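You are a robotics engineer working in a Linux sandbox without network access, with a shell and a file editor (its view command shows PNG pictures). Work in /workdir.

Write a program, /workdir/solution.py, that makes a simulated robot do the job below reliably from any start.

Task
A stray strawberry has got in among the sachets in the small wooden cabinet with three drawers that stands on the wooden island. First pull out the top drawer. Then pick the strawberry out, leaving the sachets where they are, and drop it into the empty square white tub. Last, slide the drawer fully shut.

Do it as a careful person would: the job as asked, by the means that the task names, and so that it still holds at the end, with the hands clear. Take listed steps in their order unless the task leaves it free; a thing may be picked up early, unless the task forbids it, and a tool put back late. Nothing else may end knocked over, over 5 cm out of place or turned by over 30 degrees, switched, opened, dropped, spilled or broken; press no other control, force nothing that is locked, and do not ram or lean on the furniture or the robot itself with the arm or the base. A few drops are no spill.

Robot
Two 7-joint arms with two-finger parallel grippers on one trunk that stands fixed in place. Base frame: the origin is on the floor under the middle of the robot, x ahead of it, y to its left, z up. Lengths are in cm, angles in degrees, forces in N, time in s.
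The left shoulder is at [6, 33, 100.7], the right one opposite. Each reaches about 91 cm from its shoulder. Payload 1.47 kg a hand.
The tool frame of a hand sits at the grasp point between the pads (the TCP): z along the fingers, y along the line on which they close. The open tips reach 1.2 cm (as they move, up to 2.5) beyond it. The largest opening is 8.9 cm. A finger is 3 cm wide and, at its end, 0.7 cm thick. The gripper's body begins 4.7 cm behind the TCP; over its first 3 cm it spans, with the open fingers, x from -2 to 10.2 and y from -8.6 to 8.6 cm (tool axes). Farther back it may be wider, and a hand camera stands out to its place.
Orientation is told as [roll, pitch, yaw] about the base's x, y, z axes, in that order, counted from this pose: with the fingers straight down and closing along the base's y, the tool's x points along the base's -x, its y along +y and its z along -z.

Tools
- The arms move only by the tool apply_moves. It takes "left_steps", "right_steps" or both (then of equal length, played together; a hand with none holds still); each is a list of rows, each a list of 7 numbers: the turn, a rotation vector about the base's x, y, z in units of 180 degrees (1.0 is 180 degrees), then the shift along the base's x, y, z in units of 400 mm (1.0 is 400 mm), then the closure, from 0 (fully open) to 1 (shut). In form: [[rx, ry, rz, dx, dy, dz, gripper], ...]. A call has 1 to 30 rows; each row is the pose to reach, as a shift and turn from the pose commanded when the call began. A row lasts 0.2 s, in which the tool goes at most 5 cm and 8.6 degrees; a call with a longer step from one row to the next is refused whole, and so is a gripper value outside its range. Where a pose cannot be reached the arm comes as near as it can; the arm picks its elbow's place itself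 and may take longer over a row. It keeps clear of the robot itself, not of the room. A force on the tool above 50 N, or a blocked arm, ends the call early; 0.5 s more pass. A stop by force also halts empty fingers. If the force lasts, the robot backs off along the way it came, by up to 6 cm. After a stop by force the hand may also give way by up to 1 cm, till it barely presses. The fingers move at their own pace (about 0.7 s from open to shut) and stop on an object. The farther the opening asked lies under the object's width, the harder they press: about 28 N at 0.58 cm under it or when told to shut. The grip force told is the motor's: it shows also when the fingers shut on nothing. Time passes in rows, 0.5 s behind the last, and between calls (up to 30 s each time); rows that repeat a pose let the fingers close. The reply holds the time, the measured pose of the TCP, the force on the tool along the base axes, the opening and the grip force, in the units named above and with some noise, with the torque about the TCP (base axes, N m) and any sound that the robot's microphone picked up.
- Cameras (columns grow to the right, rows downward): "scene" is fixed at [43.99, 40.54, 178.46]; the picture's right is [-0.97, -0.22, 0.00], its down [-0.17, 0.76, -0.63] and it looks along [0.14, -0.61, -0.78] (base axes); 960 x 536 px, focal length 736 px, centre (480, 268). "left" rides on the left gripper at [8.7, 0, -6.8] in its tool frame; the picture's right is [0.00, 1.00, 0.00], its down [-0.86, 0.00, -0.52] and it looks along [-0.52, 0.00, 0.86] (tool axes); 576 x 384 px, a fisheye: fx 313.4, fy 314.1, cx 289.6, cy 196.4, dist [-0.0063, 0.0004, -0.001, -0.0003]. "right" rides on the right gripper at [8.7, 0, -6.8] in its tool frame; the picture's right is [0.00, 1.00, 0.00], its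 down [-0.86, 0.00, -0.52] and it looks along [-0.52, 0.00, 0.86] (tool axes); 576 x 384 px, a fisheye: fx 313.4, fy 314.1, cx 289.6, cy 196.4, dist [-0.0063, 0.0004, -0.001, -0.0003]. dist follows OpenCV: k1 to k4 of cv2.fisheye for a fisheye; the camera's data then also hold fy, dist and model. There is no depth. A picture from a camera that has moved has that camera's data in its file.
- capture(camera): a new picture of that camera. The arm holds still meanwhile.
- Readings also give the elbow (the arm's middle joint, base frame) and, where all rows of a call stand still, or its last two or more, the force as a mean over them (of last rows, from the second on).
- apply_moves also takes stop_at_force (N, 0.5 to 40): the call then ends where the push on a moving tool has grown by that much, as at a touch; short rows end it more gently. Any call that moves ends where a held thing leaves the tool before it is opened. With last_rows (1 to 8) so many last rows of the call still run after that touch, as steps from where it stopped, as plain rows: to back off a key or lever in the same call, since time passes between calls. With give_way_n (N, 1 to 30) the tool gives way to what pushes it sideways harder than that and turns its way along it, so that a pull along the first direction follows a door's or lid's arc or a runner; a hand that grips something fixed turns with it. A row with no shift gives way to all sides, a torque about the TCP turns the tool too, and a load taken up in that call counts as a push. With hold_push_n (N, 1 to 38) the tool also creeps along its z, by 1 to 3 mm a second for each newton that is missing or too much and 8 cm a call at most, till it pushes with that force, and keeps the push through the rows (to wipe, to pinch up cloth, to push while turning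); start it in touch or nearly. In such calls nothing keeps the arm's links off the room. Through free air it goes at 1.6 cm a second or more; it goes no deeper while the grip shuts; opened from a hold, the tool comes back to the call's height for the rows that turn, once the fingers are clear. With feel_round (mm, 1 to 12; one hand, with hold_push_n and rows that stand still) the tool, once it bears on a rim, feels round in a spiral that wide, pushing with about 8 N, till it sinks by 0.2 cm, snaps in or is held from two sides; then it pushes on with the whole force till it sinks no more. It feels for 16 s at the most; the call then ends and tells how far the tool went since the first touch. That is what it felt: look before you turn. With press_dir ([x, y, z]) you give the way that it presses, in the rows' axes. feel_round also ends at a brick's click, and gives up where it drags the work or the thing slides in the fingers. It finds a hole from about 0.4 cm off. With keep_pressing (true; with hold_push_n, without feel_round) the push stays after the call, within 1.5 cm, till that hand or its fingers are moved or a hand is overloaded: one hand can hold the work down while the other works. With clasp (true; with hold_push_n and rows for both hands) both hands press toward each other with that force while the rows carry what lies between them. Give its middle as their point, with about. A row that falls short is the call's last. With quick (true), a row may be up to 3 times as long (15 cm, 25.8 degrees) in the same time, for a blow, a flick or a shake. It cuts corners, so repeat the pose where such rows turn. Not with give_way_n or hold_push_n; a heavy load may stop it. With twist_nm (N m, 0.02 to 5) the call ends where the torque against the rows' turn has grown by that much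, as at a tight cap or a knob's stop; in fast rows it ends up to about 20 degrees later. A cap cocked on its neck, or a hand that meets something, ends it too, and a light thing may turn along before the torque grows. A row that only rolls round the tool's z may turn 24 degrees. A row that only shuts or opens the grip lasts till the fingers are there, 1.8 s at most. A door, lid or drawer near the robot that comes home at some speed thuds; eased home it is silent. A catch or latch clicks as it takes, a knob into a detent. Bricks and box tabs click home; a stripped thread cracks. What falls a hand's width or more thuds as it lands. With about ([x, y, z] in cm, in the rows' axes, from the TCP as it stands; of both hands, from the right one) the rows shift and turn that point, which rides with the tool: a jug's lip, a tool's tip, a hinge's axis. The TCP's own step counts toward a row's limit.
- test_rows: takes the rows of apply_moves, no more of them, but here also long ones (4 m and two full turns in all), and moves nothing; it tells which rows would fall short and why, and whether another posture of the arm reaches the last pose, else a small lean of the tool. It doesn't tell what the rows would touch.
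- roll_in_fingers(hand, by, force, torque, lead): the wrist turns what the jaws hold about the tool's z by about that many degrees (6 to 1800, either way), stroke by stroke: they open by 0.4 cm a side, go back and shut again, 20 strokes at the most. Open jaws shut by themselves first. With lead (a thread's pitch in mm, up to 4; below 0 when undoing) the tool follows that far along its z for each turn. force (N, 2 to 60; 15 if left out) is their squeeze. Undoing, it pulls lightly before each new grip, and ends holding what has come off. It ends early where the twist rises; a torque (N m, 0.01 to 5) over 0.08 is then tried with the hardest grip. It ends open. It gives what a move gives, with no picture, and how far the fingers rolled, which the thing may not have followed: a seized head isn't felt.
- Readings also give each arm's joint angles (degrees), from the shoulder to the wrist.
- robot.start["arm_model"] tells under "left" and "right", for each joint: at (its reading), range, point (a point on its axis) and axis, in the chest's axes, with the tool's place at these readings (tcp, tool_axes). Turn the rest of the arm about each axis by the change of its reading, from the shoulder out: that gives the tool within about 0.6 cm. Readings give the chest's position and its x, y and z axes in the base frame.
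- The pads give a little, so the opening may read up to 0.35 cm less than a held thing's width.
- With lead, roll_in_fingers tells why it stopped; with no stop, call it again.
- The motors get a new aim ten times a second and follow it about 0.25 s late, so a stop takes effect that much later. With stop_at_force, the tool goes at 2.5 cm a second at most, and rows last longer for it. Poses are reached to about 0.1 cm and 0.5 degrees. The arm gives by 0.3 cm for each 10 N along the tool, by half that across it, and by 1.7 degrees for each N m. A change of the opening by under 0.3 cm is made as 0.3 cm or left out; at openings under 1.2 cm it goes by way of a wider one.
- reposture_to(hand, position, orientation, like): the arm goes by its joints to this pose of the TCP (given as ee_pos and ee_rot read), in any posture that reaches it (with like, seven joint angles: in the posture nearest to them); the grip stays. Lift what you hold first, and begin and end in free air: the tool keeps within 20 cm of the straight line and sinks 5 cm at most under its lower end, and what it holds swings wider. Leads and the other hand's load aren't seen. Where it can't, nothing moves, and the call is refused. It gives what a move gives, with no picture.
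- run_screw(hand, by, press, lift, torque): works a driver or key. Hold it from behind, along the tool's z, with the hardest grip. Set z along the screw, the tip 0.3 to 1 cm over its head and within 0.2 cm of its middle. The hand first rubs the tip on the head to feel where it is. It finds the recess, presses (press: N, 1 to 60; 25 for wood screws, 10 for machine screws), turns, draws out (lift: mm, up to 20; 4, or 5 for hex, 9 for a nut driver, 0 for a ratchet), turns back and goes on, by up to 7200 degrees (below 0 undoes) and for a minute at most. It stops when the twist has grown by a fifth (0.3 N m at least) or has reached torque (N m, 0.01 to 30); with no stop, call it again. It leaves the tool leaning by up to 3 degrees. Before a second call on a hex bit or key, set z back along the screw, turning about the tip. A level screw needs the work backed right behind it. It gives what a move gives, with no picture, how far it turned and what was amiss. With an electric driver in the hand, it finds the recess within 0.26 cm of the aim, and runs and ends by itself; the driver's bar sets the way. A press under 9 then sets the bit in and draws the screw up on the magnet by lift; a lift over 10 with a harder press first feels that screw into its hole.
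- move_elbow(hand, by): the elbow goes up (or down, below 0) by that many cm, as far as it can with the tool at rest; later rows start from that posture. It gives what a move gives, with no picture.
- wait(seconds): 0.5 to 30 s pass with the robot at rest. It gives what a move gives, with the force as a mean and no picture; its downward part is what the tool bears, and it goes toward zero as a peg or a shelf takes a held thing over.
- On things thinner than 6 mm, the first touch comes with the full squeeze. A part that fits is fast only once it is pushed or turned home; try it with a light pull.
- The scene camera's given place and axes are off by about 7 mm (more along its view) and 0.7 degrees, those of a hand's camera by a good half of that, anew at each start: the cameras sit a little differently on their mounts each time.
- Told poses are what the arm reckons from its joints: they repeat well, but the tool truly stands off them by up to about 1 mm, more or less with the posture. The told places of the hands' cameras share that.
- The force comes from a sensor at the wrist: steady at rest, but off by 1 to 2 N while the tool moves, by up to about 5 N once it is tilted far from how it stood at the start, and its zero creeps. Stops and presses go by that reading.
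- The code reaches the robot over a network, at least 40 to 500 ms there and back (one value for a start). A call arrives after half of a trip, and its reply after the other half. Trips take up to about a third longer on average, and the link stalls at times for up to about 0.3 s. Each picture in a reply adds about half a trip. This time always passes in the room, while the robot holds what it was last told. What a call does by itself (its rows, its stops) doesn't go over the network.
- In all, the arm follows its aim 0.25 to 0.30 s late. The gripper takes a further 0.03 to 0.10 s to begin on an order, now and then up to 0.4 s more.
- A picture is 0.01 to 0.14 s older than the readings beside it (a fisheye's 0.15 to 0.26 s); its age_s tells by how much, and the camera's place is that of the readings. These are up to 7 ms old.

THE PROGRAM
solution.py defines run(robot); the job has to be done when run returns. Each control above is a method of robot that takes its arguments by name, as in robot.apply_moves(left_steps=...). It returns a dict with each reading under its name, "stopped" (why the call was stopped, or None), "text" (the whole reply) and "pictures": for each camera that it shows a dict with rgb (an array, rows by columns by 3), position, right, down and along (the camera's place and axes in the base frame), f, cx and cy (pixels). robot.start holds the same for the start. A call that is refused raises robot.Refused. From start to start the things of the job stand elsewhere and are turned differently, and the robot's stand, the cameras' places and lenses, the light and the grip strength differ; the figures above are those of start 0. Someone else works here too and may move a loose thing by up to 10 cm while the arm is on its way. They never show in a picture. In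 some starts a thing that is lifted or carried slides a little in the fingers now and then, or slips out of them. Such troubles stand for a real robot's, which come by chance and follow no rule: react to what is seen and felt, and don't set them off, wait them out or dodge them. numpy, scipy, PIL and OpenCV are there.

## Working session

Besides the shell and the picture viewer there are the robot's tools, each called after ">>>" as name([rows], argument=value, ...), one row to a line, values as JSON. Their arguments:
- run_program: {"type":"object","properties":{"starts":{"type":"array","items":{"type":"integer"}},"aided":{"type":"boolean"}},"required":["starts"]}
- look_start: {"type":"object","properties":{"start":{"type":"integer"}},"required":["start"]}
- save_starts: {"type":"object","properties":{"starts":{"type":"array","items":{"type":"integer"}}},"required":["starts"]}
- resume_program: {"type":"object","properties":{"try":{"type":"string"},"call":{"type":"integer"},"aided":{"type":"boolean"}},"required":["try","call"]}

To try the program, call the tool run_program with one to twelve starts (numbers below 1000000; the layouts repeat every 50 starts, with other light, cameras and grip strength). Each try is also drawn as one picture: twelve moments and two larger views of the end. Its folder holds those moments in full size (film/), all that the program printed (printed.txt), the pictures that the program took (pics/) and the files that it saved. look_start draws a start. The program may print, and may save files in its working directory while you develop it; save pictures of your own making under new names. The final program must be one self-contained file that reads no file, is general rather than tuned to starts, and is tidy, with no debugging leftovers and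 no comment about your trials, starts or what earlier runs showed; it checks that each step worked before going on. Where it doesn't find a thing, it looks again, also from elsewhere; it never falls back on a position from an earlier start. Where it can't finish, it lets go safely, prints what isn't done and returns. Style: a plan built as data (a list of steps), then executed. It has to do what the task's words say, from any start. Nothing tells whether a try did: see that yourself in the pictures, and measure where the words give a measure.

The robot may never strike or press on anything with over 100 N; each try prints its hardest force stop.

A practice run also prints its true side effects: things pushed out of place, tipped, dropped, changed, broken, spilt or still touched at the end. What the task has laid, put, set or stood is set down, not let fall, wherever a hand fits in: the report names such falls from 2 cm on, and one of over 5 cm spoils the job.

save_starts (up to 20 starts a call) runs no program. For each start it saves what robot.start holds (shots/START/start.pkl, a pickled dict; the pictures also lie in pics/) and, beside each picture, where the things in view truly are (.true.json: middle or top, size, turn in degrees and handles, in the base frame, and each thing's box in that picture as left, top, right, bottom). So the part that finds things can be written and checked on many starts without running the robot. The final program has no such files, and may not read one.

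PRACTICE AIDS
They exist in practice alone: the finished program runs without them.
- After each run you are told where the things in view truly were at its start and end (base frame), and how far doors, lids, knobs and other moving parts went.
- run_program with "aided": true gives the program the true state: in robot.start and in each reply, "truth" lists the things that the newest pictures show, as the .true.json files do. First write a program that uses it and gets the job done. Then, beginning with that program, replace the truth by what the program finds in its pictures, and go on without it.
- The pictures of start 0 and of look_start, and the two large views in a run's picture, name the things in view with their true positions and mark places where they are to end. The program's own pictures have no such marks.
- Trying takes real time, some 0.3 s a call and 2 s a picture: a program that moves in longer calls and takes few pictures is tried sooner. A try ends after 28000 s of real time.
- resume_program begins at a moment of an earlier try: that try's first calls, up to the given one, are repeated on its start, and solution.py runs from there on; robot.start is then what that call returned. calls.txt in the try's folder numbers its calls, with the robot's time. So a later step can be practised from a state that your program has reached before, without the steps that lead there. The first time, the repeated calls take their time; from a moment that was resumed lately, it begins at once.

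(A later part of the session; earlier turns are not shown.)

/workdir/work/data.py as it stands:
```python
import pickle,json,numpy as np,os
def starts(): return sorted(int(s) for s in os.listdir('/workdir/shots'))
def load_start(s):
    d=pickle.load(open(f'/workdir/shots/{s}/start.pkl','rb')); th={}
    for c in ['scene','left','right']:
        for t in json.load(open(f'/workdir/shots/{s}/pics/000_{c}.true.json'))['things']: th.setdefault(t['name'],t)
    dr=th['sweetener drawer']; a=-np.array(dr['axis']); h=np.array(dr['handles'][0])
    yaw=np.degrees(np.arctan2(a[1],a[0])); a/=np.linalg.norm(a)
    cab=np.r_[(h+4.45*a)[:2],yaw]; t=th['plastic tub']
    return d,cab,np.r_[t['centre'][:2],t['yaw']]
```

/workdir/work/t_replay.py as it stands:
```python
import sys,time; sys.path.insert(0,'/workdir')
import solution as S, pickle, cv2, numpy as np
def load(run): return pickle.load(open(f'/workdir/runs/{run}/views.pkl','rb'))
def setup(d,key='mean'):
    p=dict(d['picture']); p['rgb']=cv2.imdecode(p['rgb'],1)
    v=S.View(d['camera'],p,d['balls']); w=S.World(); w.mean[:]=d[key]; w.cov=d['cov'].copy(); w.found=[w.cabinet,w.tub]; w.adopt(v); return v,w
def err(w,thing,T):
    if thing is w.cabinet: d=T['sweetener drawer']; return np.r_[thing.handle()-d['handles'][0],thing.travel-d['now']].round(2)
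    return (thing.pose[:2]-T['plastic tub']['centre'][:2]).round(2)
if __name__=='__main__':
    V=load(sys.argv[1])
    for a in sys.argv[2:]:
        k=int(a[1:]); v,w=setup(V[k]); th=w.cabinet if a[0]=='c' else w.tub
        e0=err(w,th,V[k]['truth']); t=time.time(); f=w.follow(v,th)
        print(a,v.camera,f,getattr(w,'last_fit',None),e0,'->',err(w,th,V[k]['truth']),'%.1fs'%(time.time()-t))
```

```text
[24] grip 4.6 -> 4.64 0.0 F [0.  0.2 0.5] [  47.26  -62.25  115.39   51.75  -61.27 -139.72]
Step: pull out the top drawer
Trouble: the right hand finds no free way
[24] grip 4.6 -> 4.64 0.0 F [-0.2  0.2  0.4] [  47.26  -62.25  115.39   51.75  -61.27 -139.72]
Step: pull out the top drawer
Trouble: the right hand finds no free way
[24] grip 4.6 -> 4.64 0.1 F [0.  0.1 0.2] [  47.26  -62.25  115.39   51.75  -61.27 -139.72]
Step: pull out the top drawer
Trouble: the right hand finds no free way
[24] grip 4.6 -> 4.64 0.1 F [0.1 0.2 0.3] [  47.26  -62.25  115.39   51.75  -61.27 -139.72]
[24] grip 4.6 -> 4.64 0.1 F [0.  0.3 0.2] [  47.26  -62.25  115.39   51.75  -61.27 -139.72]
Not done: pull out the top drawer; pick the strawberry out; drop the strawberry into the tub; slide the drawer shut; draw the hands clear
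cpu 14.4

start 8: the program ran to its end; ended at 145 s after 72 calls; force stops 0; side effects: none; picture: runs/017_start8/film.png
truly, at the start (base frame, cm): sweetener drawer middle [84.0, 2.2, 113.2], slid to 0.0 (shut 0.0, open 12.0); strawberry middle [85.4, 2.3, 112.4], turned -84.0 degrees; plastic tub middle [54.9, 11.8, 93.0], turned -99.0 degrees
truly, at the end (base frame, cm): sweetener drawer middle [83.4, 2.1, 113.2], slid to 0.02 (shut 0.0, open 12.0); strawberry middle [57.6, 11.2, 89.7], turned -146.0 degrees; plastic tub middle [54.9, 11.8, 93.0], turned -99.0 degrees
truly, parts that move: sweetener drawer slides from 0 (shut) to 120 (open) mm: 0 at the start, 0 to 120 on the way, 0.2 at the end; salt drawer slides from 0 (shut) to 120 (open) mm: 0 at the start, 0 to 0 on the way, 0 at the end; pepper drawer slides from 0 (shut) to 120 (open) mm: 0 at the start, 0 to 0 on the way, 0 at the end; call key slides from 0 (shut) to 3 (open) mm: -0 at the start, -0 to -0 on the way, -0 at the end; 9 key slides from 0 (shut) to 3 (open) mm: -0 at the start, -0 to -0 on the way, -0 at the end; 6 key slides from 0 (shut) to 3 (open) mm: -0 at the start, -0 to -0 on the way, -0 at the end; 0 key slides from 0 (shut) to 3 (open) mm: -0 at the start, -0 to -0 on the way, -0 at the end; 3 key slides from 0 (shut) to 3 (open) mm: -0 at the start, -0 to -0 on the way, -0 at the end
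 shut
[110] grip 4.0 -> 4.01 0.1 F [-0.5 -1.2 -0.8] [ 49.29  16.13 107.03  39.19 -31.37 141.25]
[110] approach [ 55.7  -0.8 114.2  79.5   8.5  96.1] spare 24.0 clear 0.71
[116] move left [ 48.9  -1.5 115.4  79.5   8.5  96.1] -> [ 0.   -0.03 -0.03 -0.11  0.12  0.09] [-42. -67.  73. 131.   6.  13. -33.] F [ 1.1 -2.7 -2.2] grip 4.01 0.2 None []
[116]   see #17 left cabinet True [0.9, 4.8] [73.89  1.17  6.06 -0.04 11.95] handle err [ 0.08 -0.06 -0.04] travel true 12.0 berry [57.6, 11.2, 89.7]
[116] approach [ 56.8  -0.6 114.2  79.6   8.4  96.1] spare 23.4 clear 0.71
[118] move left [ 49.9  -1.4 115.4  79.6   8.4  96.1] -> [-0.   -0.01 -0.02 -0.12  0.19  0.14] [-44. -66.  73. 130.   5.  12. -33.] F [ 0.4 -2.4 -2.2] grip 4.01 0.1 None []
[118]   see #18 left cabinet True [0.82, 3.8, 0.82, 3.8] [73.89  1.16  6.03 -0.04 11.95] handle err [ 0.08 -0.06 -0.04] travel true 12.0 berry [57.6, 11.2, 89.7]
[123] move left [ 56.8  -0.6 114.2  79.6   8.4  96.1] -> [ 0.    0.01  0.07 -0.12  0.19  0.14] [-57. -62.  80. 124.   4.   5. -32.] F [ 0.7 -2.5 -2.8] grip 4.01 0.1 None []
[123] grip 0.0 -> 0.76 22.4 F [ 0.6 -2.  -2.6] [ 56.82  -0.6  114.21  79.84   8.6   96.45]
[128] move left [ 67.9   0.6 114.2  79.8   8.6  96.5] -> [-0.15 -0.06  0.01  0.01 -0.12 -0.18] [-81. -58.  90. 107.   2.   0. -32.] F [-2.7 -2.4 -2.3] grip 0.76 22.0 None []
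[131] move left [ 69.3   0.7 114.2  79.9   8.5  96.3] -> [-0.54 -0.08 -0.02  0.   -0.02  0.08] [-83. -58.  92. 105.   2.   0. -32.] F [-0.1 -2.3 -2.6] grip 0.76 21.8 stopped in row 12 (left hand): the force on the tool changed by as much as was asked; the commanded pose now lies on the row's line, as far along as the tool got ['heard: thud']
[135] move left [ 75.6   1.3 114.2  79.9   8.5  96.4] -> [-0.24 -0.17  0.07 -0.11  0.13  0.1 ] [-99. -58. 100.  91.   1.   2. -32.] F [-5.4 -2.5 -2.4] grip 0.76 22.2 None []
[135] grip 4.0 -> 4.01 0.1 F [ 0.9 -2.4 -2.3] [ 75.27   1.12 114.21  79.74   8.59  96.45]
[140] move left [ 68.5   0.4 115.5  79.7   8.6  96.5] -> [ 0.35  0.27  0.03  0.01 -0.14 -0.1 ] [-83. -56.  91. 104.   0.   2. -32.] F [ 0.7 -2.2 -2.1] grip 4.01 0.1 None []
[140]   see #19 left cabinet True [0.93, 4.9] [80.35  1.67  6.02 -0.04 -0.05] handle err [-0.02 -0.1  -0.04] travel true 0.02 berry [57.6, 11.2, 89.7]
Step: draw the hands clear
[145] move left [ 34.5  18.4 128.7  40.  -20.6  62.8] -> [-0.01  0.04  0.01 -0.05  0.13 -0.17] [ 15. -54.   5. 124.  10.  65. -99.] F [-0.2 -1.7 -0.7] grip 4.01 0.1 None []
The job is done.
cpu 11.2

start 1: the program ran to its end; ended at 141 s after 65 calls; force stops 0; side effects: none; picture: runs/017_start1/film.png
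truly, at the start (base frame, cm): sweetener drawer middle [81.8, -2.7, 113.2], slid to 0.0 (shut 0.0, open 12.0); strawberry middle [83.2, -2.6, 112.4], turned -84.0 degrees; plastic tub middle [61.0, -1.4, 93.0], turned -94.0 degrees
truly, at the end (base frame, cm): sweetener drawer middle [81.5, -2.8, 113.2], slid to 0.0 (shut 0.0, open 12.0); strawberry middle [59.2, -2.5, 89.8], turned -65.0 degrees; plastic tub middle [61.0, -1.4, 93.0], turned -94.0 degrees
truly, parts that move: sweetener drawer slides from 0 (shut) to 120 (open) mm: 0 at the start, 0 to 120 on the way, 0 at the end; salt drawer slides from 0 (shut) to 120 (open) mm: 0 at the start, 0 to 0 on the way, 0 at the end; pepper drawer slides from 0 (shut) to 120 (open) mm: 0 at the start, 0 to 0 on the way, 0 at the end; call key slides from 0 (shut) to 3 (open) mm: -0 at the start, -0 to -0 on the way, -0 at the end; 9 key slides from 0 (shut) to 3 (open) mm: -0 at the start, -0 to -0 on the way, -0 at the end; 6 key slides from 0 (shut) to 3 (open) mm: -0 at the start, -0 to -0 on the way, -0 at the end; 0 key slides from 0 (shut) to 3 (open) mm: -0 at the start, -0 to -0 on the way, -0 at the end; 3 key slides from 0 (shut) to 3 (open) mm: -0 at the start, -0 to -0 on the way, -0 at the end
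t [  52.8   -6.   105.6   60.6   35.  -150. ] -> [ 0.03 -0.02 -0.    0.21 -0.16 -0.12] [ 64.  -7. -31. 151.   8. -35.  -9.] F [-0.3 -0.1 -0.6] grip 4.64 0.0 None []
[109]   spot tub [59.22 -2.2  89.85] size 0.90 round 0.77 fill 0.98  likely
[109]   spot tub [59.21 -2.15 89.85] size 0.94 round 0.84 fill 0.97  likely
Step: slide the drawer shut
[109] grip 4.0 -> 4.05 0.2 F [-0.6 -0.5 -0.5] [  52.85   -6.05  105.61   60.84   34.82 -150.14]
[109] approach [ 60.3  -4.9 114.1  79.6   8.4 -84. ] spare 26.9 clear 0.71
[115] move right [ 53.4  -5.6 115.3  79.6   8.4 -84. ] -> [-0.04  0.07  0.01 -0.11  0.05  0.35] [  56.    1.   -2.  128.   70.  -52. -139.] F [-0.8  0.1 -0.5] grip 4.05 0.2 None []
[115]   see #17 right cabinet True [0.7, 2.1, 0.7, 2.1] [77.28 -3.1   6.02 -0.17 11.88] handle err [ 0.15  0.29 -0.17] travel true 12.0 berry [59.2, -2.5, 89.8]
[120] move right [ 60.3  -4.9 114.1  79.6   8.4 -84. ] -> [ 0.08 -0.05 -0.03  0.11 -0.11 -0.19] [  58.   11.  -12.  119.   63.  -45. -133.] F [-0.4 -0.2 -0.3] grip 4.05 0.0 None []
[120] grip 0.0 -> 0.77 27.7 F [-0.2  0.2  2.2] [ 60.3   -4.94 114.13  79.78   8.2  -83.93]
[126] move right [ 71.3  -3.8 114.1  79.8   8.2 -83.9] -> [-0.19 -0.03 -0.01  0.19  0.07  0.44] [  52.   27.  -16.   96.   62.  -33. -135.] F [-4.7 -0.9 -0.1] grip 0.77 27.5 None []
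[129] move right [ 72.7  -3.6 114.1  80.    8.3 -83.5] -> [-0.46 -0.01 -0.01  0.1   0.01  0.  ] [  51.   29.  -17.   93.   63.  -32. -135.] F [-1.4 -0.7  0.3] grip 0.77 27.3 stopped in row 14 (right hand): the force on the tool changed by as much as was asked; the commanded pose now lies on the row's line, as far along as the tool got ['heard: thud']
[131] move right [ 73.7  -3.5 114.1  80.1   8.3 -83.5] -> [-0.18  0.11  0.03 -0.31 -0.91 -0.52] [  52.   32.  -19.   87.   69.  -30. -140.] F [-6.1 -0.6 -1.2] grip 0.77 28.1 None []
[131] grip 4.0 -> 4.0 0.0 F [-0.7 -0.1 -0.3] [ 73.52  -3.38 114.12  79.77   7.25 -84.2 ]
[135] move right [ 66.7  -4.  115.3  79.8   7.4 -84. ] -> [ 0.27 -0.15  0.04  0.4  -0.    0.17] [  56.   20.  -16.  104.   65.  -37. -138.] F [ 0.1  0.  -0.5] grip 4.0 0.0 None []
[135]   see #18 right cabinet True [0.89, 4.4] [78.53 -2.75  5.75 -0.17  0.01] handle err [ 0.09  0.3  -0.17] travel true 0.0 berry [59.2, -2.5, 89.8]
Step: draw the hands clear
[141] move right [ 34.9 -19.3 128.7  40.7  19.2 -64.7] -> [-0.02 -0.   -0.02  0.14 -0.29 -0.27] [ 151.   61. -164.  122.   42.   80. -124.] F [-0.2  0.1 -0.5] grip 4.0 0.0 None []
The job is done.
cpu 10.9

start 3: the program ran to its end; ended at 139 s after 69 calls; force stops 0; side effects: none; picture: runs/017_start3/film.png
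truly, at the start (base frame, cm): sweetener drawer middle [81.8, 0.6, 113.2], slid to 0.0 (shut 0.0, open 12.0); strawberry middle [83.2, 0.6, 112.4], turned -87.0 degrees; plastic tub middle [56.7, 12.9, 93.0], turned -7.0 degrees
truly, at the end (base frame, cm): sweetener drawer middle [80.4, 0.2, 113.2], slid to 0.0 (shut 0.0, open 12.0); strawberry middle [58.1, 12.3, 89.7], turned -112.0 degrees; plastic tub middle [56.7, 12.9, 93.0], turned -7.0 degrees
truly, parts that move: sweetener drawer slides from 0 (shut) to 120 (open) mm: 0 at the start, 0 to 120 on the way, 0 at the end; salt drawer slides from 0 (shut) to 120 (open) mm: 0 at the start, 0 to 0 on the way, 0 at the end; pepper drawer slides from 0 (shut) to 120 (open) mm: 0 at the start, 0 to 0 on the way, 0 at the end; call key slides from 0 (shut) to 3 (open) mm: -0 at the start, -0 to -0 on the way, -0 at the end; 9 key slides from 0 (shut) to 3 (open) mm: -0 at the start, -0 to -0 on the way, -0 at the end; 6 key slides from 0 (shut) to 3 (open) mm: -0 at the start, -0 to -0 on the way, -0 at the end; 0 key slides from 0 (shut) to 3 (open) mm: -0 at the start, -0 to -0 on the way, -0 at the end; 3 key slides from 0 (shut) to 3 (open) mm: -0 at the start, -0 to -0 on the way, -0 at the end
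-> 4.59 0.1 F [1.  0.6 0.7] [ 55.63  13.06  99.78  46.81 -18.42 158.19]
[107] move left [ 49.9  15.4 107.   46.4 -18.5 158.2] -> [-0.    0.04  0.03 -0.04 -0.11  0.12] [-92.  57. 125. 143. -84.  45.  56.] F [1.4 0.6 0.4] grip 4.59 0.1 None []
[107]   spot tub [58.1  11.99 89.97] size 0.99 round 0.89 fill 0.98  likely
[107]   spot tub [58.07 12.01 89.97] size 1.01 round 0.92 fill 0.98  likely
Step: slide the drawer shut
[107] grip 4.0 -> 3.99 0.1 F [1.3 0.9 0.5] [ 49.96  15.4  107.01  46.4  -18.62 158.31]
[107] approach [ 56.7  -0.6 114.2  79.9   2.9  92.1] spare 24.5 clear 0.71
[113] move left [ 49.9  -0.8 115.4  79.9   2.9  92.1] -> [ 0.01 -0.06  0.05  0.2   0.03  0.02] [ -81.   14.  140.  126. -100.   65.   23.] F [1.  0.4 0.2] grip 3.99 0.1 None []
[113]   see #17 left cabinet True [0.92, 4.9] [73.86  0.03  2.1  -0.01 11.89] handle err [ 0.23 -0.16 -0.01] travel true 12.0 berry [58.1, 12.3, 89.7]
[118] move left [ 56.7  -0.6 114.2  79.9   2.9  92.1] -> [ 0.02  0.09 -0.07  0.1   0.    0.1 ] [ -82.    3.  129.  118. -102.   50.   27.] F [0.9 0.2 0. ] grip 3.99 0.1 None []
[118] grip 0.0 -> 0.75 23.0 F [1.1 0.6 1.3] [ 56.76  -0.51 114.2   80.15   2.91  92.18]
[124] move left [ 67.8  -0.1 114.2  80.1   2.9  92.2] -> [-0.06 -0.01  0.   -0.59 -0.35 -0.03] [-98. -22. 122.  99. -92.  23.  27.] F [-2.1  0.4  0.1] grip 0.75 23.0 None []
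[127] move left [ 69.2  -0.1 114.2  79.6   2.6  92.1] -> [-0.47 -0.05  0.    0.    0.    0.  ] [-100.  -24.  122.   97.  -90.   21.   27.] F [ 0.4 -0.9  0. ] grip 0.75 23.3 stopped in row 13 (left hand): the force on the tool changed by as much as was asked; the commanded pose now lies on the row's line, as far along as the tool got []
[130] move left [ 72.9   0.  114.2  79.6   2.6  92.1] -> [-0.35 -0.1   0.16 -0.06 -1.69 -1.12] [-108.  -31.  124.   89.  -84.   14.   24.] F [-6.2  1.   1.2] grip 0.75 23.1 None []
[130] grip 4.0 -> 3.99 0.1 F [0.8 0.2 0.2] [ 72.42  -0.07 114.19  79.4    0.87  91.03]
[135] move left [ 65.7  -0.1 115.6  79.5   0.9  91. ] -> [ 0.56  0.12 -0.03  0.1  -0.47 -0.13] [-92. -18. 119. 101. -93.  23.  26.] F [0.6 0.1 0.1] grip 3.99 0.1 None []
[135]   see #18 left cabinet True [0.91, 4.5] [77.49 -0.04  1.85 -0.01 -0.05] handle err [ 0.19 -0.19 -0.01] travel true 0.0 berry [58.1, 12.3, 89.7]
Step: draw the hands clear
[139] move left [ 34.1  17.6 128.7  39.5 -21.6  61.3] -> [-0.03  0.04  0.03  0.39 -0.12  0.11] [-88.  63. 163. 121. -49.  86. -51.] F [1.3 0.4 0.6] grip 3.99 0.1 None []
The job is done.
cpu 10.0

start 9: the program ran to its end; ended at 131 s after 76 calls; force stops 0; side effects: none; picture: runs/017_start9/film.png
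truly, at the start (base frame, cm): sweetener drawer middle [74.7, 2.9, 113.2], slid to 0.0 (shut 0.0, open 12.0); strawberry middle [76.1, 3.0, 112.4], turned -87.0 degrees; plastic tub middle [60.5, 7.7, 93.0], turned -89.0 degrees
truly, at the end (base frame, cm): sweetener drawer middle [74.6, 2.9, 113.2], slid to 0.0 (shut 0.0, open 12.0); strawberry middle [58.2, 9.2, 89.8], turned -118.0 degrees; plastic tub middle [60.5, 7.7, 93.0], turned -89.0 degrees
truly, parts that move: sweetener drawer slides from 0 (shut) to 120 (open) mm: 0 at the start, 0 to 120 on the way, 0 at the end; salt drawer slides from 0 (shut) to 120 (open) mm: 0 at the start, 0 to 0 on the way, 0 at the end; pepper drawer slides from 0 (shut) to 120 (open) mm: 0 at the start, 0 to 0 on the way, 0 at the end; call key slides from 0 (shut) to 3 (open) mm: -0 at the start, -0 to -0 on the way, -0 at the end; 9 key slides from 0 (shut) to 3 (open) mm: -0 at the start, -0 to -0 on the way, -0 at the end; 6 key slides from 0 (shut) to 3 (open) mm: -0 at the start, -0 to -0 on the way, -0 at the end; 0 key slides from 0 (shut) to 3 (open) mm: -0 at the start, -0 to -0 on the way, -0 at the end; 3 key slides from 0 (shut) to 3 (open) mm: -0 at the start, -0 to -0 on the way, -0 at the end
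 39, -22, 60]] (row 6: joint 7 at its end (1 is at the shoulder); short by 1.4 cm and 3.0 degrees; another posture of the arm
[113] test_rows [[52, 2, 117, 80, 4, 93], [39, 14, 129, 39, -22, 60]] (row 9: joint 7 at its end (1 is at the shoulder); short by 1.0 cm and 2.0 degrees; another posture of the arm
[113] test_rows [[34, 17, 129, 56, -32, 60]] (row 9: joint 7 at its end (1 is at the shoulder); short by 0.5 cm and 1.0 degrees; another posture of the arm
[113] test_rows [[52, 2, 117, 68, -14, 77], [34, 17, 129, 56, -32, 60]] (row 11: joint 7 at its end (1 is at the shoulder); short by 1.7 cm and 2.0 degrees; another posture of the ar
[113] test_rows [[39, 14, 129, 56, -32, 60]] (row 9: joint 7 at its end (1 is at the shoulder); short by 0.7 cm and 1.0 degrees; another posture of the arm
[113] test_rows [[52, 2, 117, 80, 4, 93], [39, 14, 129, 56, -32, 60]] (row 11: joint 7 at its end (1 is at the shoulder); short by 0.5 cm and 1.0 degrees; another posture of the ar
[113] test_rows [[34, 17, 129, 22, -12, 60]] (row 5: joint 7 at its end (1 is at the shoulder); short by 0.6 cm and 1.0 degrees; another posture of the arm
[113] test_rows [[52, 2, 117, 22, -12, 60], [34, 17, 129, 22, -12, 60]] (row 3: joint 7 at its end (1 is at the shoulder); short by 0.6 cm and 5.0 degrees; another posture of the arm
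[113] test_rows [[39, 14, 129, 22, -12, 60]] (row 4: joint 7 at its end (1 is at the shoulder); short by 0.3 cm and 1.0 degrees; another posture of the arm
[113] test_rows [[52, 2, 117, 80, 4, 93], [39, 14, 129, 22, -12, 60]] (row 8: joint 7 at its end (1 is at the shoulder); short by 0.7 cm and 2.0 degrees; another posture of the arm
[113] test_rows [[36, 16, 131, 80, 4, 93]] (row 16: joint 7 at its end (1 is at the shoulder); short by 0.6 cm and 0.0 degrees; another posture of the ar
[113] test_rows [[52, 2, 117, 80, 4, 93], [36, 16, 131, 80, 4, 93]] (row 17: joint 7 at its end (1 is at the shoulder); short by 0.5 cm and 0.0 degrees; another posture of the ar
[122] move left [ 36.4  15.6 120.7  80.    3.7  92.9] -> [-0.    0.05  0.   -0.22  0.32  0.03] [  47.  -29.   24.  140.  102.  -64. -159.] F [ 0.6 -0.7  0.3] grip 4.0 0.1 None []
[126] unwind [ 34.6  16.6 130.7  39.  -22.4 150.1] [ 0.01  0.04 -0.06  0.01  0.21  0.04] [ 30. -50.   0. 120.  -0.  66.   0.] None
[130] move left [ 33.8  17.1 128.7  39.  -22.4  60.1] -> [-0.   -0.01  0.06 -0.18 -0.12 -0.1 ] [ 55. -55.  -9. 124. -21.  68. -73.] F [ 1.   0.2 -0.1] grip 4.0 0.0 None []
The job is done.
cpu 10.3

start 22: the program ran to its end; ended at 123 s after 56 calls; force stops 0; side effects: none; picture: runs/017_start22/film.png
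truly, at the start (base frame, cm): sweetener drawer middle [81.3, -14.5, 113.2], slid to 0.0 (shut 0.0, open 12.0); strawberry middle [82.7, -14.6, 112.4], turned -94.0 degrees; plastic tub middle [63.8, -13.6, 93.0], turned -136.0 degrees
truly, at the end (base frame, cm): sweetener drawer middle [81.2, -14.5, 113.2], slid to 0.0 (shut 0.0, open 12.0); plastic tub middle [63.8, -13.6, 93.0], turned -136.0 degrees
truly, parts that move: sweetener drawer slides from 0 (shut) to 120 (open) mm: 0 at the start, 0 to 120 on the way, 0 at the end; salt drawer slides from 0 (shut) to 120 (open) mm: 0 at the start, 0 to 0 on the way, 0 at the end; pepper drawer slides from 0 (shut) to 120 (open) mm: 0 at the start, 0 to 0 on the way, 0 at the end; call key slides from 0 (shut) to 3 (open) mm: -0 at the start, -0 to -0 on the way, -0 at the end; 9 key slides from 0 (shut) to 3 (open) mm: -0 at the start, -0 to -0 on the way, -0 at the end; 6 key slides from 0 (shut) to 3 (open) mm: -0 at the start, -0 to -0 on the way, -0 at the end; 0 key slides from 0 (shut) to 3 (open) mm: -0 at the start, -0 to -0 on the way, -0 at the end; 3 key slides from 0 (shut) to 3 (open) mm: -0 at the start, -0 to -0 on the way, -0 at the end
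 88.  133.  159.   40. -108.] F [-0.2  0.4  0.6] grip 3.08 7.7 None []
[86]   see #11 right tub True [1.0, 2.1] [ 63.85 -13.39  43.8    0.12   0.  ] err [0.05 0.21]
[86] grip 4.6 -> 4.65 0.0 F [0.  0.4 0.7] [  62.23  -13.87  100.56   73.87   24.74 -161.67]
[92] move right [  54.8  -16.4  104.2   73.9   25.  -161.3] -> [ 0.02 -0.04  0.09 -0.17  0.19  0.45] [ -54.  -56.   71.  147.  150.   39. -105.] F [0.1 0.4 0.6] grip 4.65 0.0 None []
[92]   spot tub [ 62.51 -14.68  89.97] size 0.39 round 0.22 fill 0.94  likely
Step: slide the drawer shut
[92] grip 4.0 -> 4.03 0.1 F [0.  0.4 0.7] [  54.84  -16.46  104.31   73.71   25.2  -160.87]
[92] approach [ 61.3 -13.  114.1  79.8  -5.6 -94. ] spare 28.7 clear 0.71
[99] move right [ 54.4 -12.5 115.3  79.8  -5.6 -94. ] -> [-0.04 -0.01 -0.    0.13  0.49  0.15] [ -55.  -72.   74.  133.  101.   11. -125.] F [0.1 0.1 0.6] grip 4.03 0.0 None []
[99]   see #14 right cabinet True [0.88, 4.2, 0.88, 4.2] [ 78.37 -14.18  -4.02  -0.12  11.92] handle err [ 0.24  0.07 -0.12] travel true 12.0 berry [61.3, -14.9, 89.8]
[104] move right [ 61.3 -13.  114.1  79.8  -5.6 -94. ] -> [ 0.03  0.   -0.03  0.09 -0.18 -0.43] [ -70.  -74.   79.  122.  112.   15. -132.] F [0.1 0.3 0.8] grip 4.03 0.1 None []
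[104] grip 0.0 -> 0.77 28.1 F [0.7 0.4 3.1] [ 61.28 -12.96 114.17  80.09  -5.77 -94.02]
[110] move right [ 72.4 -13.7 114.2  80.1  -5.8 -94. ] -> [-0.08  0.01  0.01 -0.1   0.01 -0.  ] [ -93.  -76.   83.  102.  115.   18. -130.] F [-2.9  0.3  0.5] grip 0.77 28.1 None []
[113] move right [ 73.8 -13.8 114.2  80.   -5.8 -94. ] -> [-0.52  0.03  0.    0.09 -0.17 -0.02] [ -95.  -77.   83.   99.  115.   18. -130.] F [-0.3 -0.2  0.6] grip 0.77 28.3 stopped in row 12 (right hand): the force on the tool changed by as much as was asked; the commanded pose now lies on the row's line, as far along as the tool got []
[113] grip 4.0 -> 3.99 0.0 F [0.2 0.3 0.6] [ 73.24 -13.8  114.18  79.98  -5.92 -94.03]
[118] move right [ 66.4 -13.3 115.4  80.1  -5.9 -94. ] -> [ 0.01 -0.01  0.01 -0.1   0.01 -0.  ] [ -81.  -75.   79.  113.  112.   18. -130.] F [0.4 0.  0.5] grip 3.99 0.0 None []
[118]   see #15 right cabinet True [0.95, 5.1] [ 78.39 -14.11  -3.98  -0.11  -0.02] handle err [ 0.27  0.1  -0.11] travel true 0.0 berry [61.3, -14.9, 89.8]
Step: draw the hands clear
[123] move right [ 36.4 -23.1 128.7  42.8  14.  -71.9] -> [ 0.01 -0.01 -0.01  0.18  0.08  0.03] [ -43.  -62.   17.  121.   47.   84. -128.] F [-0.4  0.4  0.9] grip 3.99 0.0 None []
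The job is done.
cpu 9.5

start 16: the program ran to its end; ended at 146 s after 65 calls; force stops 0; side effects: none; picture: runs/017_start16/film.png
truly, at the start (base frame, cm): sweetener drawer middle [82.7, -4.6, 113.2], slid to 0.0 (shut 0.0, open 12.0); strawberry middle [84.1, -4.6, 112.4], turned -89.0 degrees; plastic tub middle [57.1, -4.5, 93.0], turned -149.0 degrees
truly, at the end (base frame, cm): sweetener drawer middle [81.9, -4.6, 113.2], slid to 0.0 (shut 0.0, open 12.0); strawberry middle [58.5, -4.8, 89.7], turned -29.0 degrees; plastic tub middle [57.1, -4.5, 93.0], turned -149.0 degrees
truly, parts that move: sweetener drawer slides from 0 (shut) to 120 (open) mm: 0 at the start, 0 to 120 on the way, 0 at the end; salt drawer slides from 0 (shut) to 120 (open) mm: 0 at the start, 0 to 0 on the way, 0 at the end; pepper drawer slides from 0 (shut) to 120 (open) mm: 0 at the start, 0 to 0 on the way, 0 at the end; call key slides from 0 (shut) to 3 (open) mm: -0 at the start, -0 to -0 on the way, -0 at the end; 9 key slides from 0 (shut) to 3 (open) mm: -0 at the start, -0 to -0 on the way, -0 at the end; 6 key slides from 0 (shut) to 3 (open) mm: -0 at the start, -0 to -0 on the way, -0 at the end; 0 key slides from 0 (shut) to 3 (open) mm: -0 at the start, -0 to -0 on the way, -0 at the end; 3 key slides from 0 (shut) to 3 (open) mm: -0 at the start, -0 to -0 on the way, -0 at the end
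2] move right [  50.7   -7.9  107.    43.6   24.4 -150.8] -> [-0.03  0.01 -0.   -0.28 -0.12  0.13] [ 40. -20. -12. 144. -17.   7.  13.] F [-0.1  0.6 -0.1] grip 4.64 0.0 None []
[112]   spot tub [58.48 -4.84 89.99] size 1.02 round 0.87 fill 0.98  likely
[112]   spot tub [58.44 -4.84 89.99] size 1.04 round 0.88 fill 0.97  likely
Step: slide the drawer shut
[112] grip 4.0 -> 4.03 0.1 F [-0.4  0.7 -0.2] [  50.7    -7.9   106.93   43.36   24.3  -150.65]
[112] approach [ 59.7  -5.3 114.2  80.    2.3 -88.3] spare 26.9 clear 0.71
[119] move right [ 52.8  -5.5 115.4  80.    2.3 -88.3] -> [0.02 0.   0.   0.38 0.54 0.07] [ -13.  -25.   44.  130. -100.   22.   33.] F [ 0.1  0.8 -0.2] grip 4.03 0.1 None []
[119]   see #17 right cabinet True [0.86, 4.3, 0.86, 4.3] [76.87 -4.85  1.68 -0.04 11.98] handle err [ 0.04  0.17 -0.04] travel true 12.0 berry [58.5, -4.8, 89.7]
[125] move right [ 59.7  -5.4 114.2  80.    2.3 -88.3] -> [-0.08  0.03  0.03  0.01 -0.41 -0.19] [ -16.   -8.   48.  121. -109.   29.   34.] F [ 0.1  0.9 -0.1] grip 4.03 0.1 None []
[125] grip 0.0 -> 0.76 27.9 F [-0.3  0.6  0.2] [ 59.57  -5.32 114.24  80.08   1.93 -88.52]
[131] move right [ 70.7  -5.  114.2  80.1   1.9 -88.5] -> [-0.21 -0.01 -0.01 -0.61  0.51  0.48] [ -13.   16.   46.  101. -116.   35.   24.] F [-5.6 -0.6 -0.2] grip 0.76 27.6 None []
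[134] move right [ 72.1  -5.  114.2  79.5   2.4 -88. ] -> [-0.36  0.06  0.03 -0.01  0.44  0.22] [ -12.   19.   46.   99. -117.   35.   22.] F [4.2 3.2 0.2] grip 0.76 28.6 stopped in row 14 (right hand): the force on the tool changed by as much as was asked; the commanded pose now lies on the row's line, as far along as the tool got ['heard: thud']
[136] move right [ 74.2  -4.8 114.3  79.4   2.9 -87.8] -> [-0.46  0.13  0.09 -0.02  0.42  0.3 ] [ -11.   23.   45.   94. -118.   35.   20.] F [-7.6 -0.2  0.8] grip 0.76 27.6 None []
[136] grip 4.0 -> 3.99 0.1 F [ 0.1  0.9 -0.1] [ 73.67  -4.69 114.23  79.44   3.16 -87.62]
[141] move right [ 66.9  -5.  115.6  79.4   3.3 -87.5] -> [ 0.44 -0.29  0.04  0.1  -0.11 -0.18] [ -14.    8.   46.  107. -113.   32.   26.] F [ 0.1  0.7 -0.4] grip 3.99 0.1 None []
[141]   see #18 right cabinet True [0.95, 5.2] [78.84 -4.57  1.55 -0.04 -0.05] handle err [ 0.04  0.11 -0.04] travel true 0.0 berry [58.5, -4.8, 89.7]
Step: draw the hands clear
[146] move right [ 35.1 -19.8 128.7  41.   18.5 -65.7] -> [ 0.04  0.04  0.06  0.13 -0.04  0.17] [ 39. -54.  -6. 124. -13.  65. -80.] F [-0.1  1.  -0.3] grip 3.99 0.1 None []
The job is done.
cpu 9.7

start 29: the program ran to its end; ended at 160 s after 82 calls; force stops 0; side effects: none; picture: runs/017_start29/film.png
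truly, at the start (base frame, cm): sweetener drawer middle [77.3, -2.6, 113.2], slid to 0.0 (shut 0.0, open 12.0); strawberry middle [78.7, -2.7, 112.4], turned -93.0 degrees; plastic tub middle [65.7, 18.0, 93.0], turned 71.0 degrees; sweetener sachet middle [78.0, -7.2, 111.3], turned -88.0 degrees
truly, at the end (base frame, cm): sweetener drawer middle [76.5, -2.6, 113.2], slid to 0.72 (shut 0.0, open 12.0); strawberry middle [68.5, 17.6, 89.7], turned -144.0 degrees; plastic tub middle [65.7, 18.0, 93.0], turned 71.0 degrees
truly, parts that move: sweetener drawer slides from 0 (shut) to 120 (open) mm: 0 at the start, 0 to 116.9 on the way, 7.2 at the end; salt drawer slides from 0 (shut) to 120 (open) mm: 0 at the start, 0 to 0 on the way, 0 at the end; pepper drawer slides from 0 (shut) to 120 (open) mm: 0 at the start, 0 to 0 on the way, 0 at the end; call key slides from 0 (shut) to 3 (open) mm: -0 at the start, -0 to -0 on the way, -0 at the end; 9 key slides from 0 (shut) to 3 (open) mm: -0 at the start, -0 to -0 on the way, -0 at the end; 0 key slides from 0 (shut) to 3 (open) mm: -0 at the start, -0 to -0 on the way, -0 at the end; 8 key slides from 0 (shut) to 3 (open) mm: -0 at the start, -0 to -0 on the way, -0 at the end; clear key slides from 0 (shut) to 3 (open) mm: -0 at the start, -0 to -0 on the way, -0 at the end
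  0.06  0.    0.    0.    0.  ] [-87. -44.  95.  98. -67.  -1.  22.] F [ 0.2 -0.6 -0.8] grip 0.76 27.7 stopped in row 4 (left hand): the force on the tool changed by as much as was asked; the commanded pose now lies on the row's line, as far along as the tool got []
[134] grip 4.0 -> 4.0 0.1 F [ 0.9 -0.4 -0.9] [ 68.27  -2.29 114.23  80.35  -2.95  87.9 ]
[138] move left [ 61.4  -2.  115.4  80.3  -2.9  87.9] -> [ 0.03 -0.03 -0.03 -0.2  -0.04 -0.44] [-68. -42.  83. 110. -70.   2.  22.] F [ 0.5 -0.4 -1.1] grip 4.0 0.0 None []
[138]   see #19 left cabinet True [0.92, 4.9] [74.21 -2.54 -2.51  0.03  0.71] handle err [ 0.05 -0.11  0.03] travel true 0.75 berry [68.5, 17.6, 89.7]
Step: slide the drawer shut
[138] grip 4.0 -> 4.0 0.0 F [ 0.9 -0.4 -1. ] [ 61.39  -2.08 115.38  80.14  -2.98  87.46]
[138] approach [ 68.3  -2.3 114.3  79.9  -3.5  87.5] spare 16.2 clear 0.71
[141] move left [ 61.4  -2.  115.5  79.9  -3.5  87.5] -> [-0.09 -0.01 -0.03 -0.01 -0.2   0.16] [-67. -42.  83. 110. -70.   1.  22.] F [ 0.6 -0.2 -0.7] grip 4.0 0.0 None []
[141]   see #20 left cabinet True [0.91, 4.9] [74.24 -2.53 -2.47  0.03  0.71] handle err [ 0.08 -0.11  0.03] travel true 0.75 berry [68.5, 17.6, 89.7]
[147] move left [ 68.3  -2.3 114.3  79.9  -3.5  87.5] -> [ 0.02 -0.01  0.04 -0.2  -0.07 -0.26] [-87. -44.  96.  98. -66.  -1.  20.] F [ 0.8 -0.6 -0.6] grip 4.0 0.0 None []
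[147] grip 0.0 -> 0.76 27.1 F [ 0.4 -0.5 -0.6] [ 68.33  -2.3  114.24  79.62  -3.62  87.4 ]
[149] move left [ 69.6  -2.4 114.2  79.6  -3.6  87.4] -> [-1.3   0.06  0.    0.1  -0.    0.  ] [-87. -44.  96.  98. -66.  -2.  20.] F [ 0.5 -0.2 -0.6] grip 0.76 27.9 stopped in row 3 (left hand): the force on the tool changed by as much as was asked; the commanded pose now lies on the row's line, as far along as the tool got []
[149] grip 4.0 -> 4.0 0.0 F [ 1.  -0.8 -1.2] [ 68.34  -2.27 114.34  79.72  -3.62  87.4 ]
[154] move left [ 61.5  -2.  115.5  79.7  -3.6  87.4] -> [ 0.06  0.04 -0.03 -0.   -0.03  0.08] [-68. -42.  83. 110. -68.   1.  21.] F [ 1.2 -0.6 -1.2] grip 4.0 0.1 None []
[154]   see #21 left cabinet True [0.96, 5.4] [74.22 -2.5  -2.43  0.03  0.68] handle err [ 0.1  -0.09  0.03] travel true 0.72 berry [68.5, 17.6, 89.7]
[154] grip 4.6 -> 4.6 0.0 F [ 0.6 -0.7 -1. ] [ 61.43  -1.97 115.45  79.72  -3.65  87.48]
[160] move left [ 33.1  15.9 128.7  38.1 -24.   57.7] -> [ 0.   -0.01 -0.02  0.4   0.08  0.07] [ 42. -54.  -4. 125.  -9.  64. -83.] F [-0.2 -0.7 -0.7] grip 4.6 0.0 None []
Not done: slide the drawer shut
cpu 9.6
```

```bash
cd /workdir/work; python3 summ.py 017 | grep -v "^ *$" | cut -c1-620 | grep -v "finds no free"; python3 - <<'E'
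from t_replay import *
import t_follow
E
sed -n 1,30p t_follow.py
```

```text
== 017_start1 test_rows 0 looks 16 The job is done. cpu 10.9
   [31]grip dF [0.2, -0.2, 0.0] slide[4.4, 1.1, -0.1] [48] drag 2.0 False [60]grip dF [0.0, -0.2, 0.4] slide[6.8, 1.3, -0.3] width 3.23 yaw -83 cab yaw 6 [84]BERRY 2.75>2.99 7.9N [120]grip dF [0.2, 0.4, 2.5] slide[-4.3, -0.7, 0.2] [129]HEARD : thud'] slide[-1.0, -0.5, 0.6]S slide[-5.7, -0.4, -0.9]
== 017_start3 test_rows 4 looks 17 The job is done. cpu 10.0
   [32]grip dF [0.6, 0.3, 2.0] slide[3.8, 1.1, -1.7] [47] drag 5.5 False [59]grip dF [0.2, -0.4, 1.0] slide[6.3, 0.8, -0.2] width 3.11 yaw -89 cab yaw 2 [82]BERRY 2.63>2.97 8.1N [88]MISS #12 scene tub False [0.61, [88]MISS #12 scene tub ('find', False) [118]grip dF [0.2, 0.4, 1.3] slide[-3.0, 0.2, 0.1] slide[-0.5, -1.1, 0.0]S slide[-7.1, 0.8, 1.2]
== 017_start5 test_rows 4 looks 16 The job is done. cpu 11.8
   [31]grip dF [-0.6, -0.2, 0.4] slide[3.6, 0.0, 0.2] [46] drag 11.0 False [57]grip dF [0.0, 0.1, 0.0] slide[7.1, 1.0, 0.0] width 3.18 yaw -85 cab yaw 6 [83]BERRY 2.7>3.01 9.0N [120]grip dF [0.0, 0.2, 1.0] slide[-4.0, 0.1, 0.6] [128]HEARD : thud'] slide[0.0, -0.2, 0.3]S slide[-2.3, -1.9, 0.3]
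== 017_start8 test_rows 4 looks 18 The job is done. cpu 11.2
   [32]grip dF [0.1, -0.1, 2.3] slide[3.2, 0.1, 1.2] [47] drag 8.0 False [59]grip dF [0.1, 0.3, 1.5] slide[1.7, 0.7, 2.5] width 3.08 yaw -79 cab yaw 6 [83]BERRY 2.6>2.96 11.7N [89]MISS #12 scene tub False [0.46, [89]MISS #12 scene tub ('find', False) [123]grip dF [-0.1, 0.5, 0.2] slide[-3.4, 0.1, 0.5] [131]HEARD : thud'] slide[-0.8, 0.2, 0.2]S slide[-6.1, 0.0, 0.4]
== 017_start9 test_rows 18 looks 14 The job is done. cpu 10.3
   [32]grip dF [0.7, 0.2, 1.8] slide[3.5, -0.7, -3.5] width 3.32 yaw -86 cab yaw 3 [59]BERRY 2.82>3.08 7.6N [100]grip dF [0.1, 0.0, 0.0] slide[-2.7, -0.3, 0.0] [109]HEARD : thud'] slide[-0.9, -1.0, -0.2]S 
   [126] unwind [ 34.6  16.6 130.7  39.  -22.4 150.1] [ 0.01  0.04 -0.06  0.01  0.21  0.04] [ 30. -50.   0. 120.  -0.  66.   0.] None
== 017_start11 test_rows 0 looks 14 The job is done. cpu 11.0
   [32]grip dF [0.4, -0.1, 1.7] slide[2.1, -3.2, 0.3] width 3.25 yaw -133 cab yaw -40 [60]BERRY 2.77>2.97 5.3N [100]grip dF [-0.2, 0.0, 1.4] slide[-1.7, 2.0, 0.2] slide[-0.3, 0.8, 0.5]S
== 017_start16 test_rows 0 looks 17 The job is done. cpu 9.7
   [32]grip dF [-0.5, 0.0, 0.2] slide[5.5, 0.3, -0.1] [49] drag 3.0 False [61]grip dF [-0.4, -0.1, -0.1] slide[6.3, 1.0, 0.1] width 3.32 yaw -88 cab yaw 2 [86]BERRY 2.82>3.09 7.7N [92]MISS #12 scene tub False [0.26, [92]MISS #12 scene tub ('find', False) [125]grip dF [-0.4, -0.3, 0.3] slide[-5.7, -1.5, -0.1] [134]HEARD : thud'] slide[4.1, 2.3, 0.3]S slide[-7.7, -1.1, 0.9]
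== 017_start21 test_rows 0 looks 4 Not done: pull out the top drawer; pick the strawberry out; drop the strawberry into the t cpu 14.4
== 017_start22 test_rows 4 looks 13 The job is done. cpu 9.5
   [34]grip dF [0.5, -0.2, 1.2] slide[5.0, -0.3, 0.5] width 3.33 yaw -93 cab yaw -4 [63]BERRY 2.82>3.08 8.0N [104]grip dF [0.6, 0.1, 2.3] slide[-3.0, 0.0, -0.3] slide[-0.4, -0.5, -0.2]S
== 017_start29 test_rows 0 looks 19 Not done: slide the drawer shut cpu 9.6
   [32]grip dF [-0.1, 0.0, -0.5] slide[4.2, -0.9, -0.5] width 3.22 yaw -94 cab yaw -3 [59]BERRY 2.74>2.92 8.5N [96]grip dF [0.1, 0.3, 0.0] slide[-3.6, 0.2, -0.2] slide[1.7, -0.2, 0.4]S [116]grip dF [-0.7, 0.1, 0.3] slide[-1.5, 0.7, 0.1]S [131]grip dF [0.1, 0.0, 0.1] slide[-0.5, -0.2, 0.2]S [147]grip dF [-0.4, 0.1, 0.0] slide[-0.3, 0.4, 0.0]S
import sys,time,pickle
from data import *
src=''.join(open(f'/workdir/work/src/{n}.py').read() for n in ('a_head','b_vision','c_robot0')); exec(src)
from t_find import balls
from cam import load
from montage import montage
def hb(p,R,w):
    h=hand_shape(w,0.8); h=h[(h[:,2]>-8)&(h[:,0]<5)]
    return np.c_[h@R.T+p,np.full(len(h),0.5)]
def ov(view,w):
    im=np.clip(view.rgb,0,255).astype(np.uint8).copy(); im=(im*(0.6+0.4*view.free[...,None])).astype(np.uint8)
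    for th in w.found:
        t=Trace(view,th.moved(th.pose),w.screens(th))
        if t.count:
            e,real=t.match(3.0)
            for p,q,r in zip(t.pixels,e,real):
                good=r and np.linalg.norm(p-q)<1.3
                cv2.circle(im,(int(p[0]*16),int(p[1]*16)),24,(0,255,0) if good else (255,0,255),-1,cv2.LINE_AA,4)
    return im
if __name__=='__main__':
    d,cab,tub=load_start(0); b=balls(d)
    views=[View(c,d['pictures'][c],b) for c in ('scene','left','right')]
    w=World(); w.find(views,w.cabinet); w.find(views,w.tub)
    print(w.cabinet.pose.round(2),w.tub.pose.round(2))
    S=pickle.load(open('/workdir/runs/004_start0/shots.pkl','rb'))
    ims=[]
    for s in S:
        dr=[t for t in s['truth'] if t['name']=='sweetener drawer']
        h=dr[0]['handles'][0] if dr else None
        if s['cam']!='right': print(s['cam'],h); continue
```

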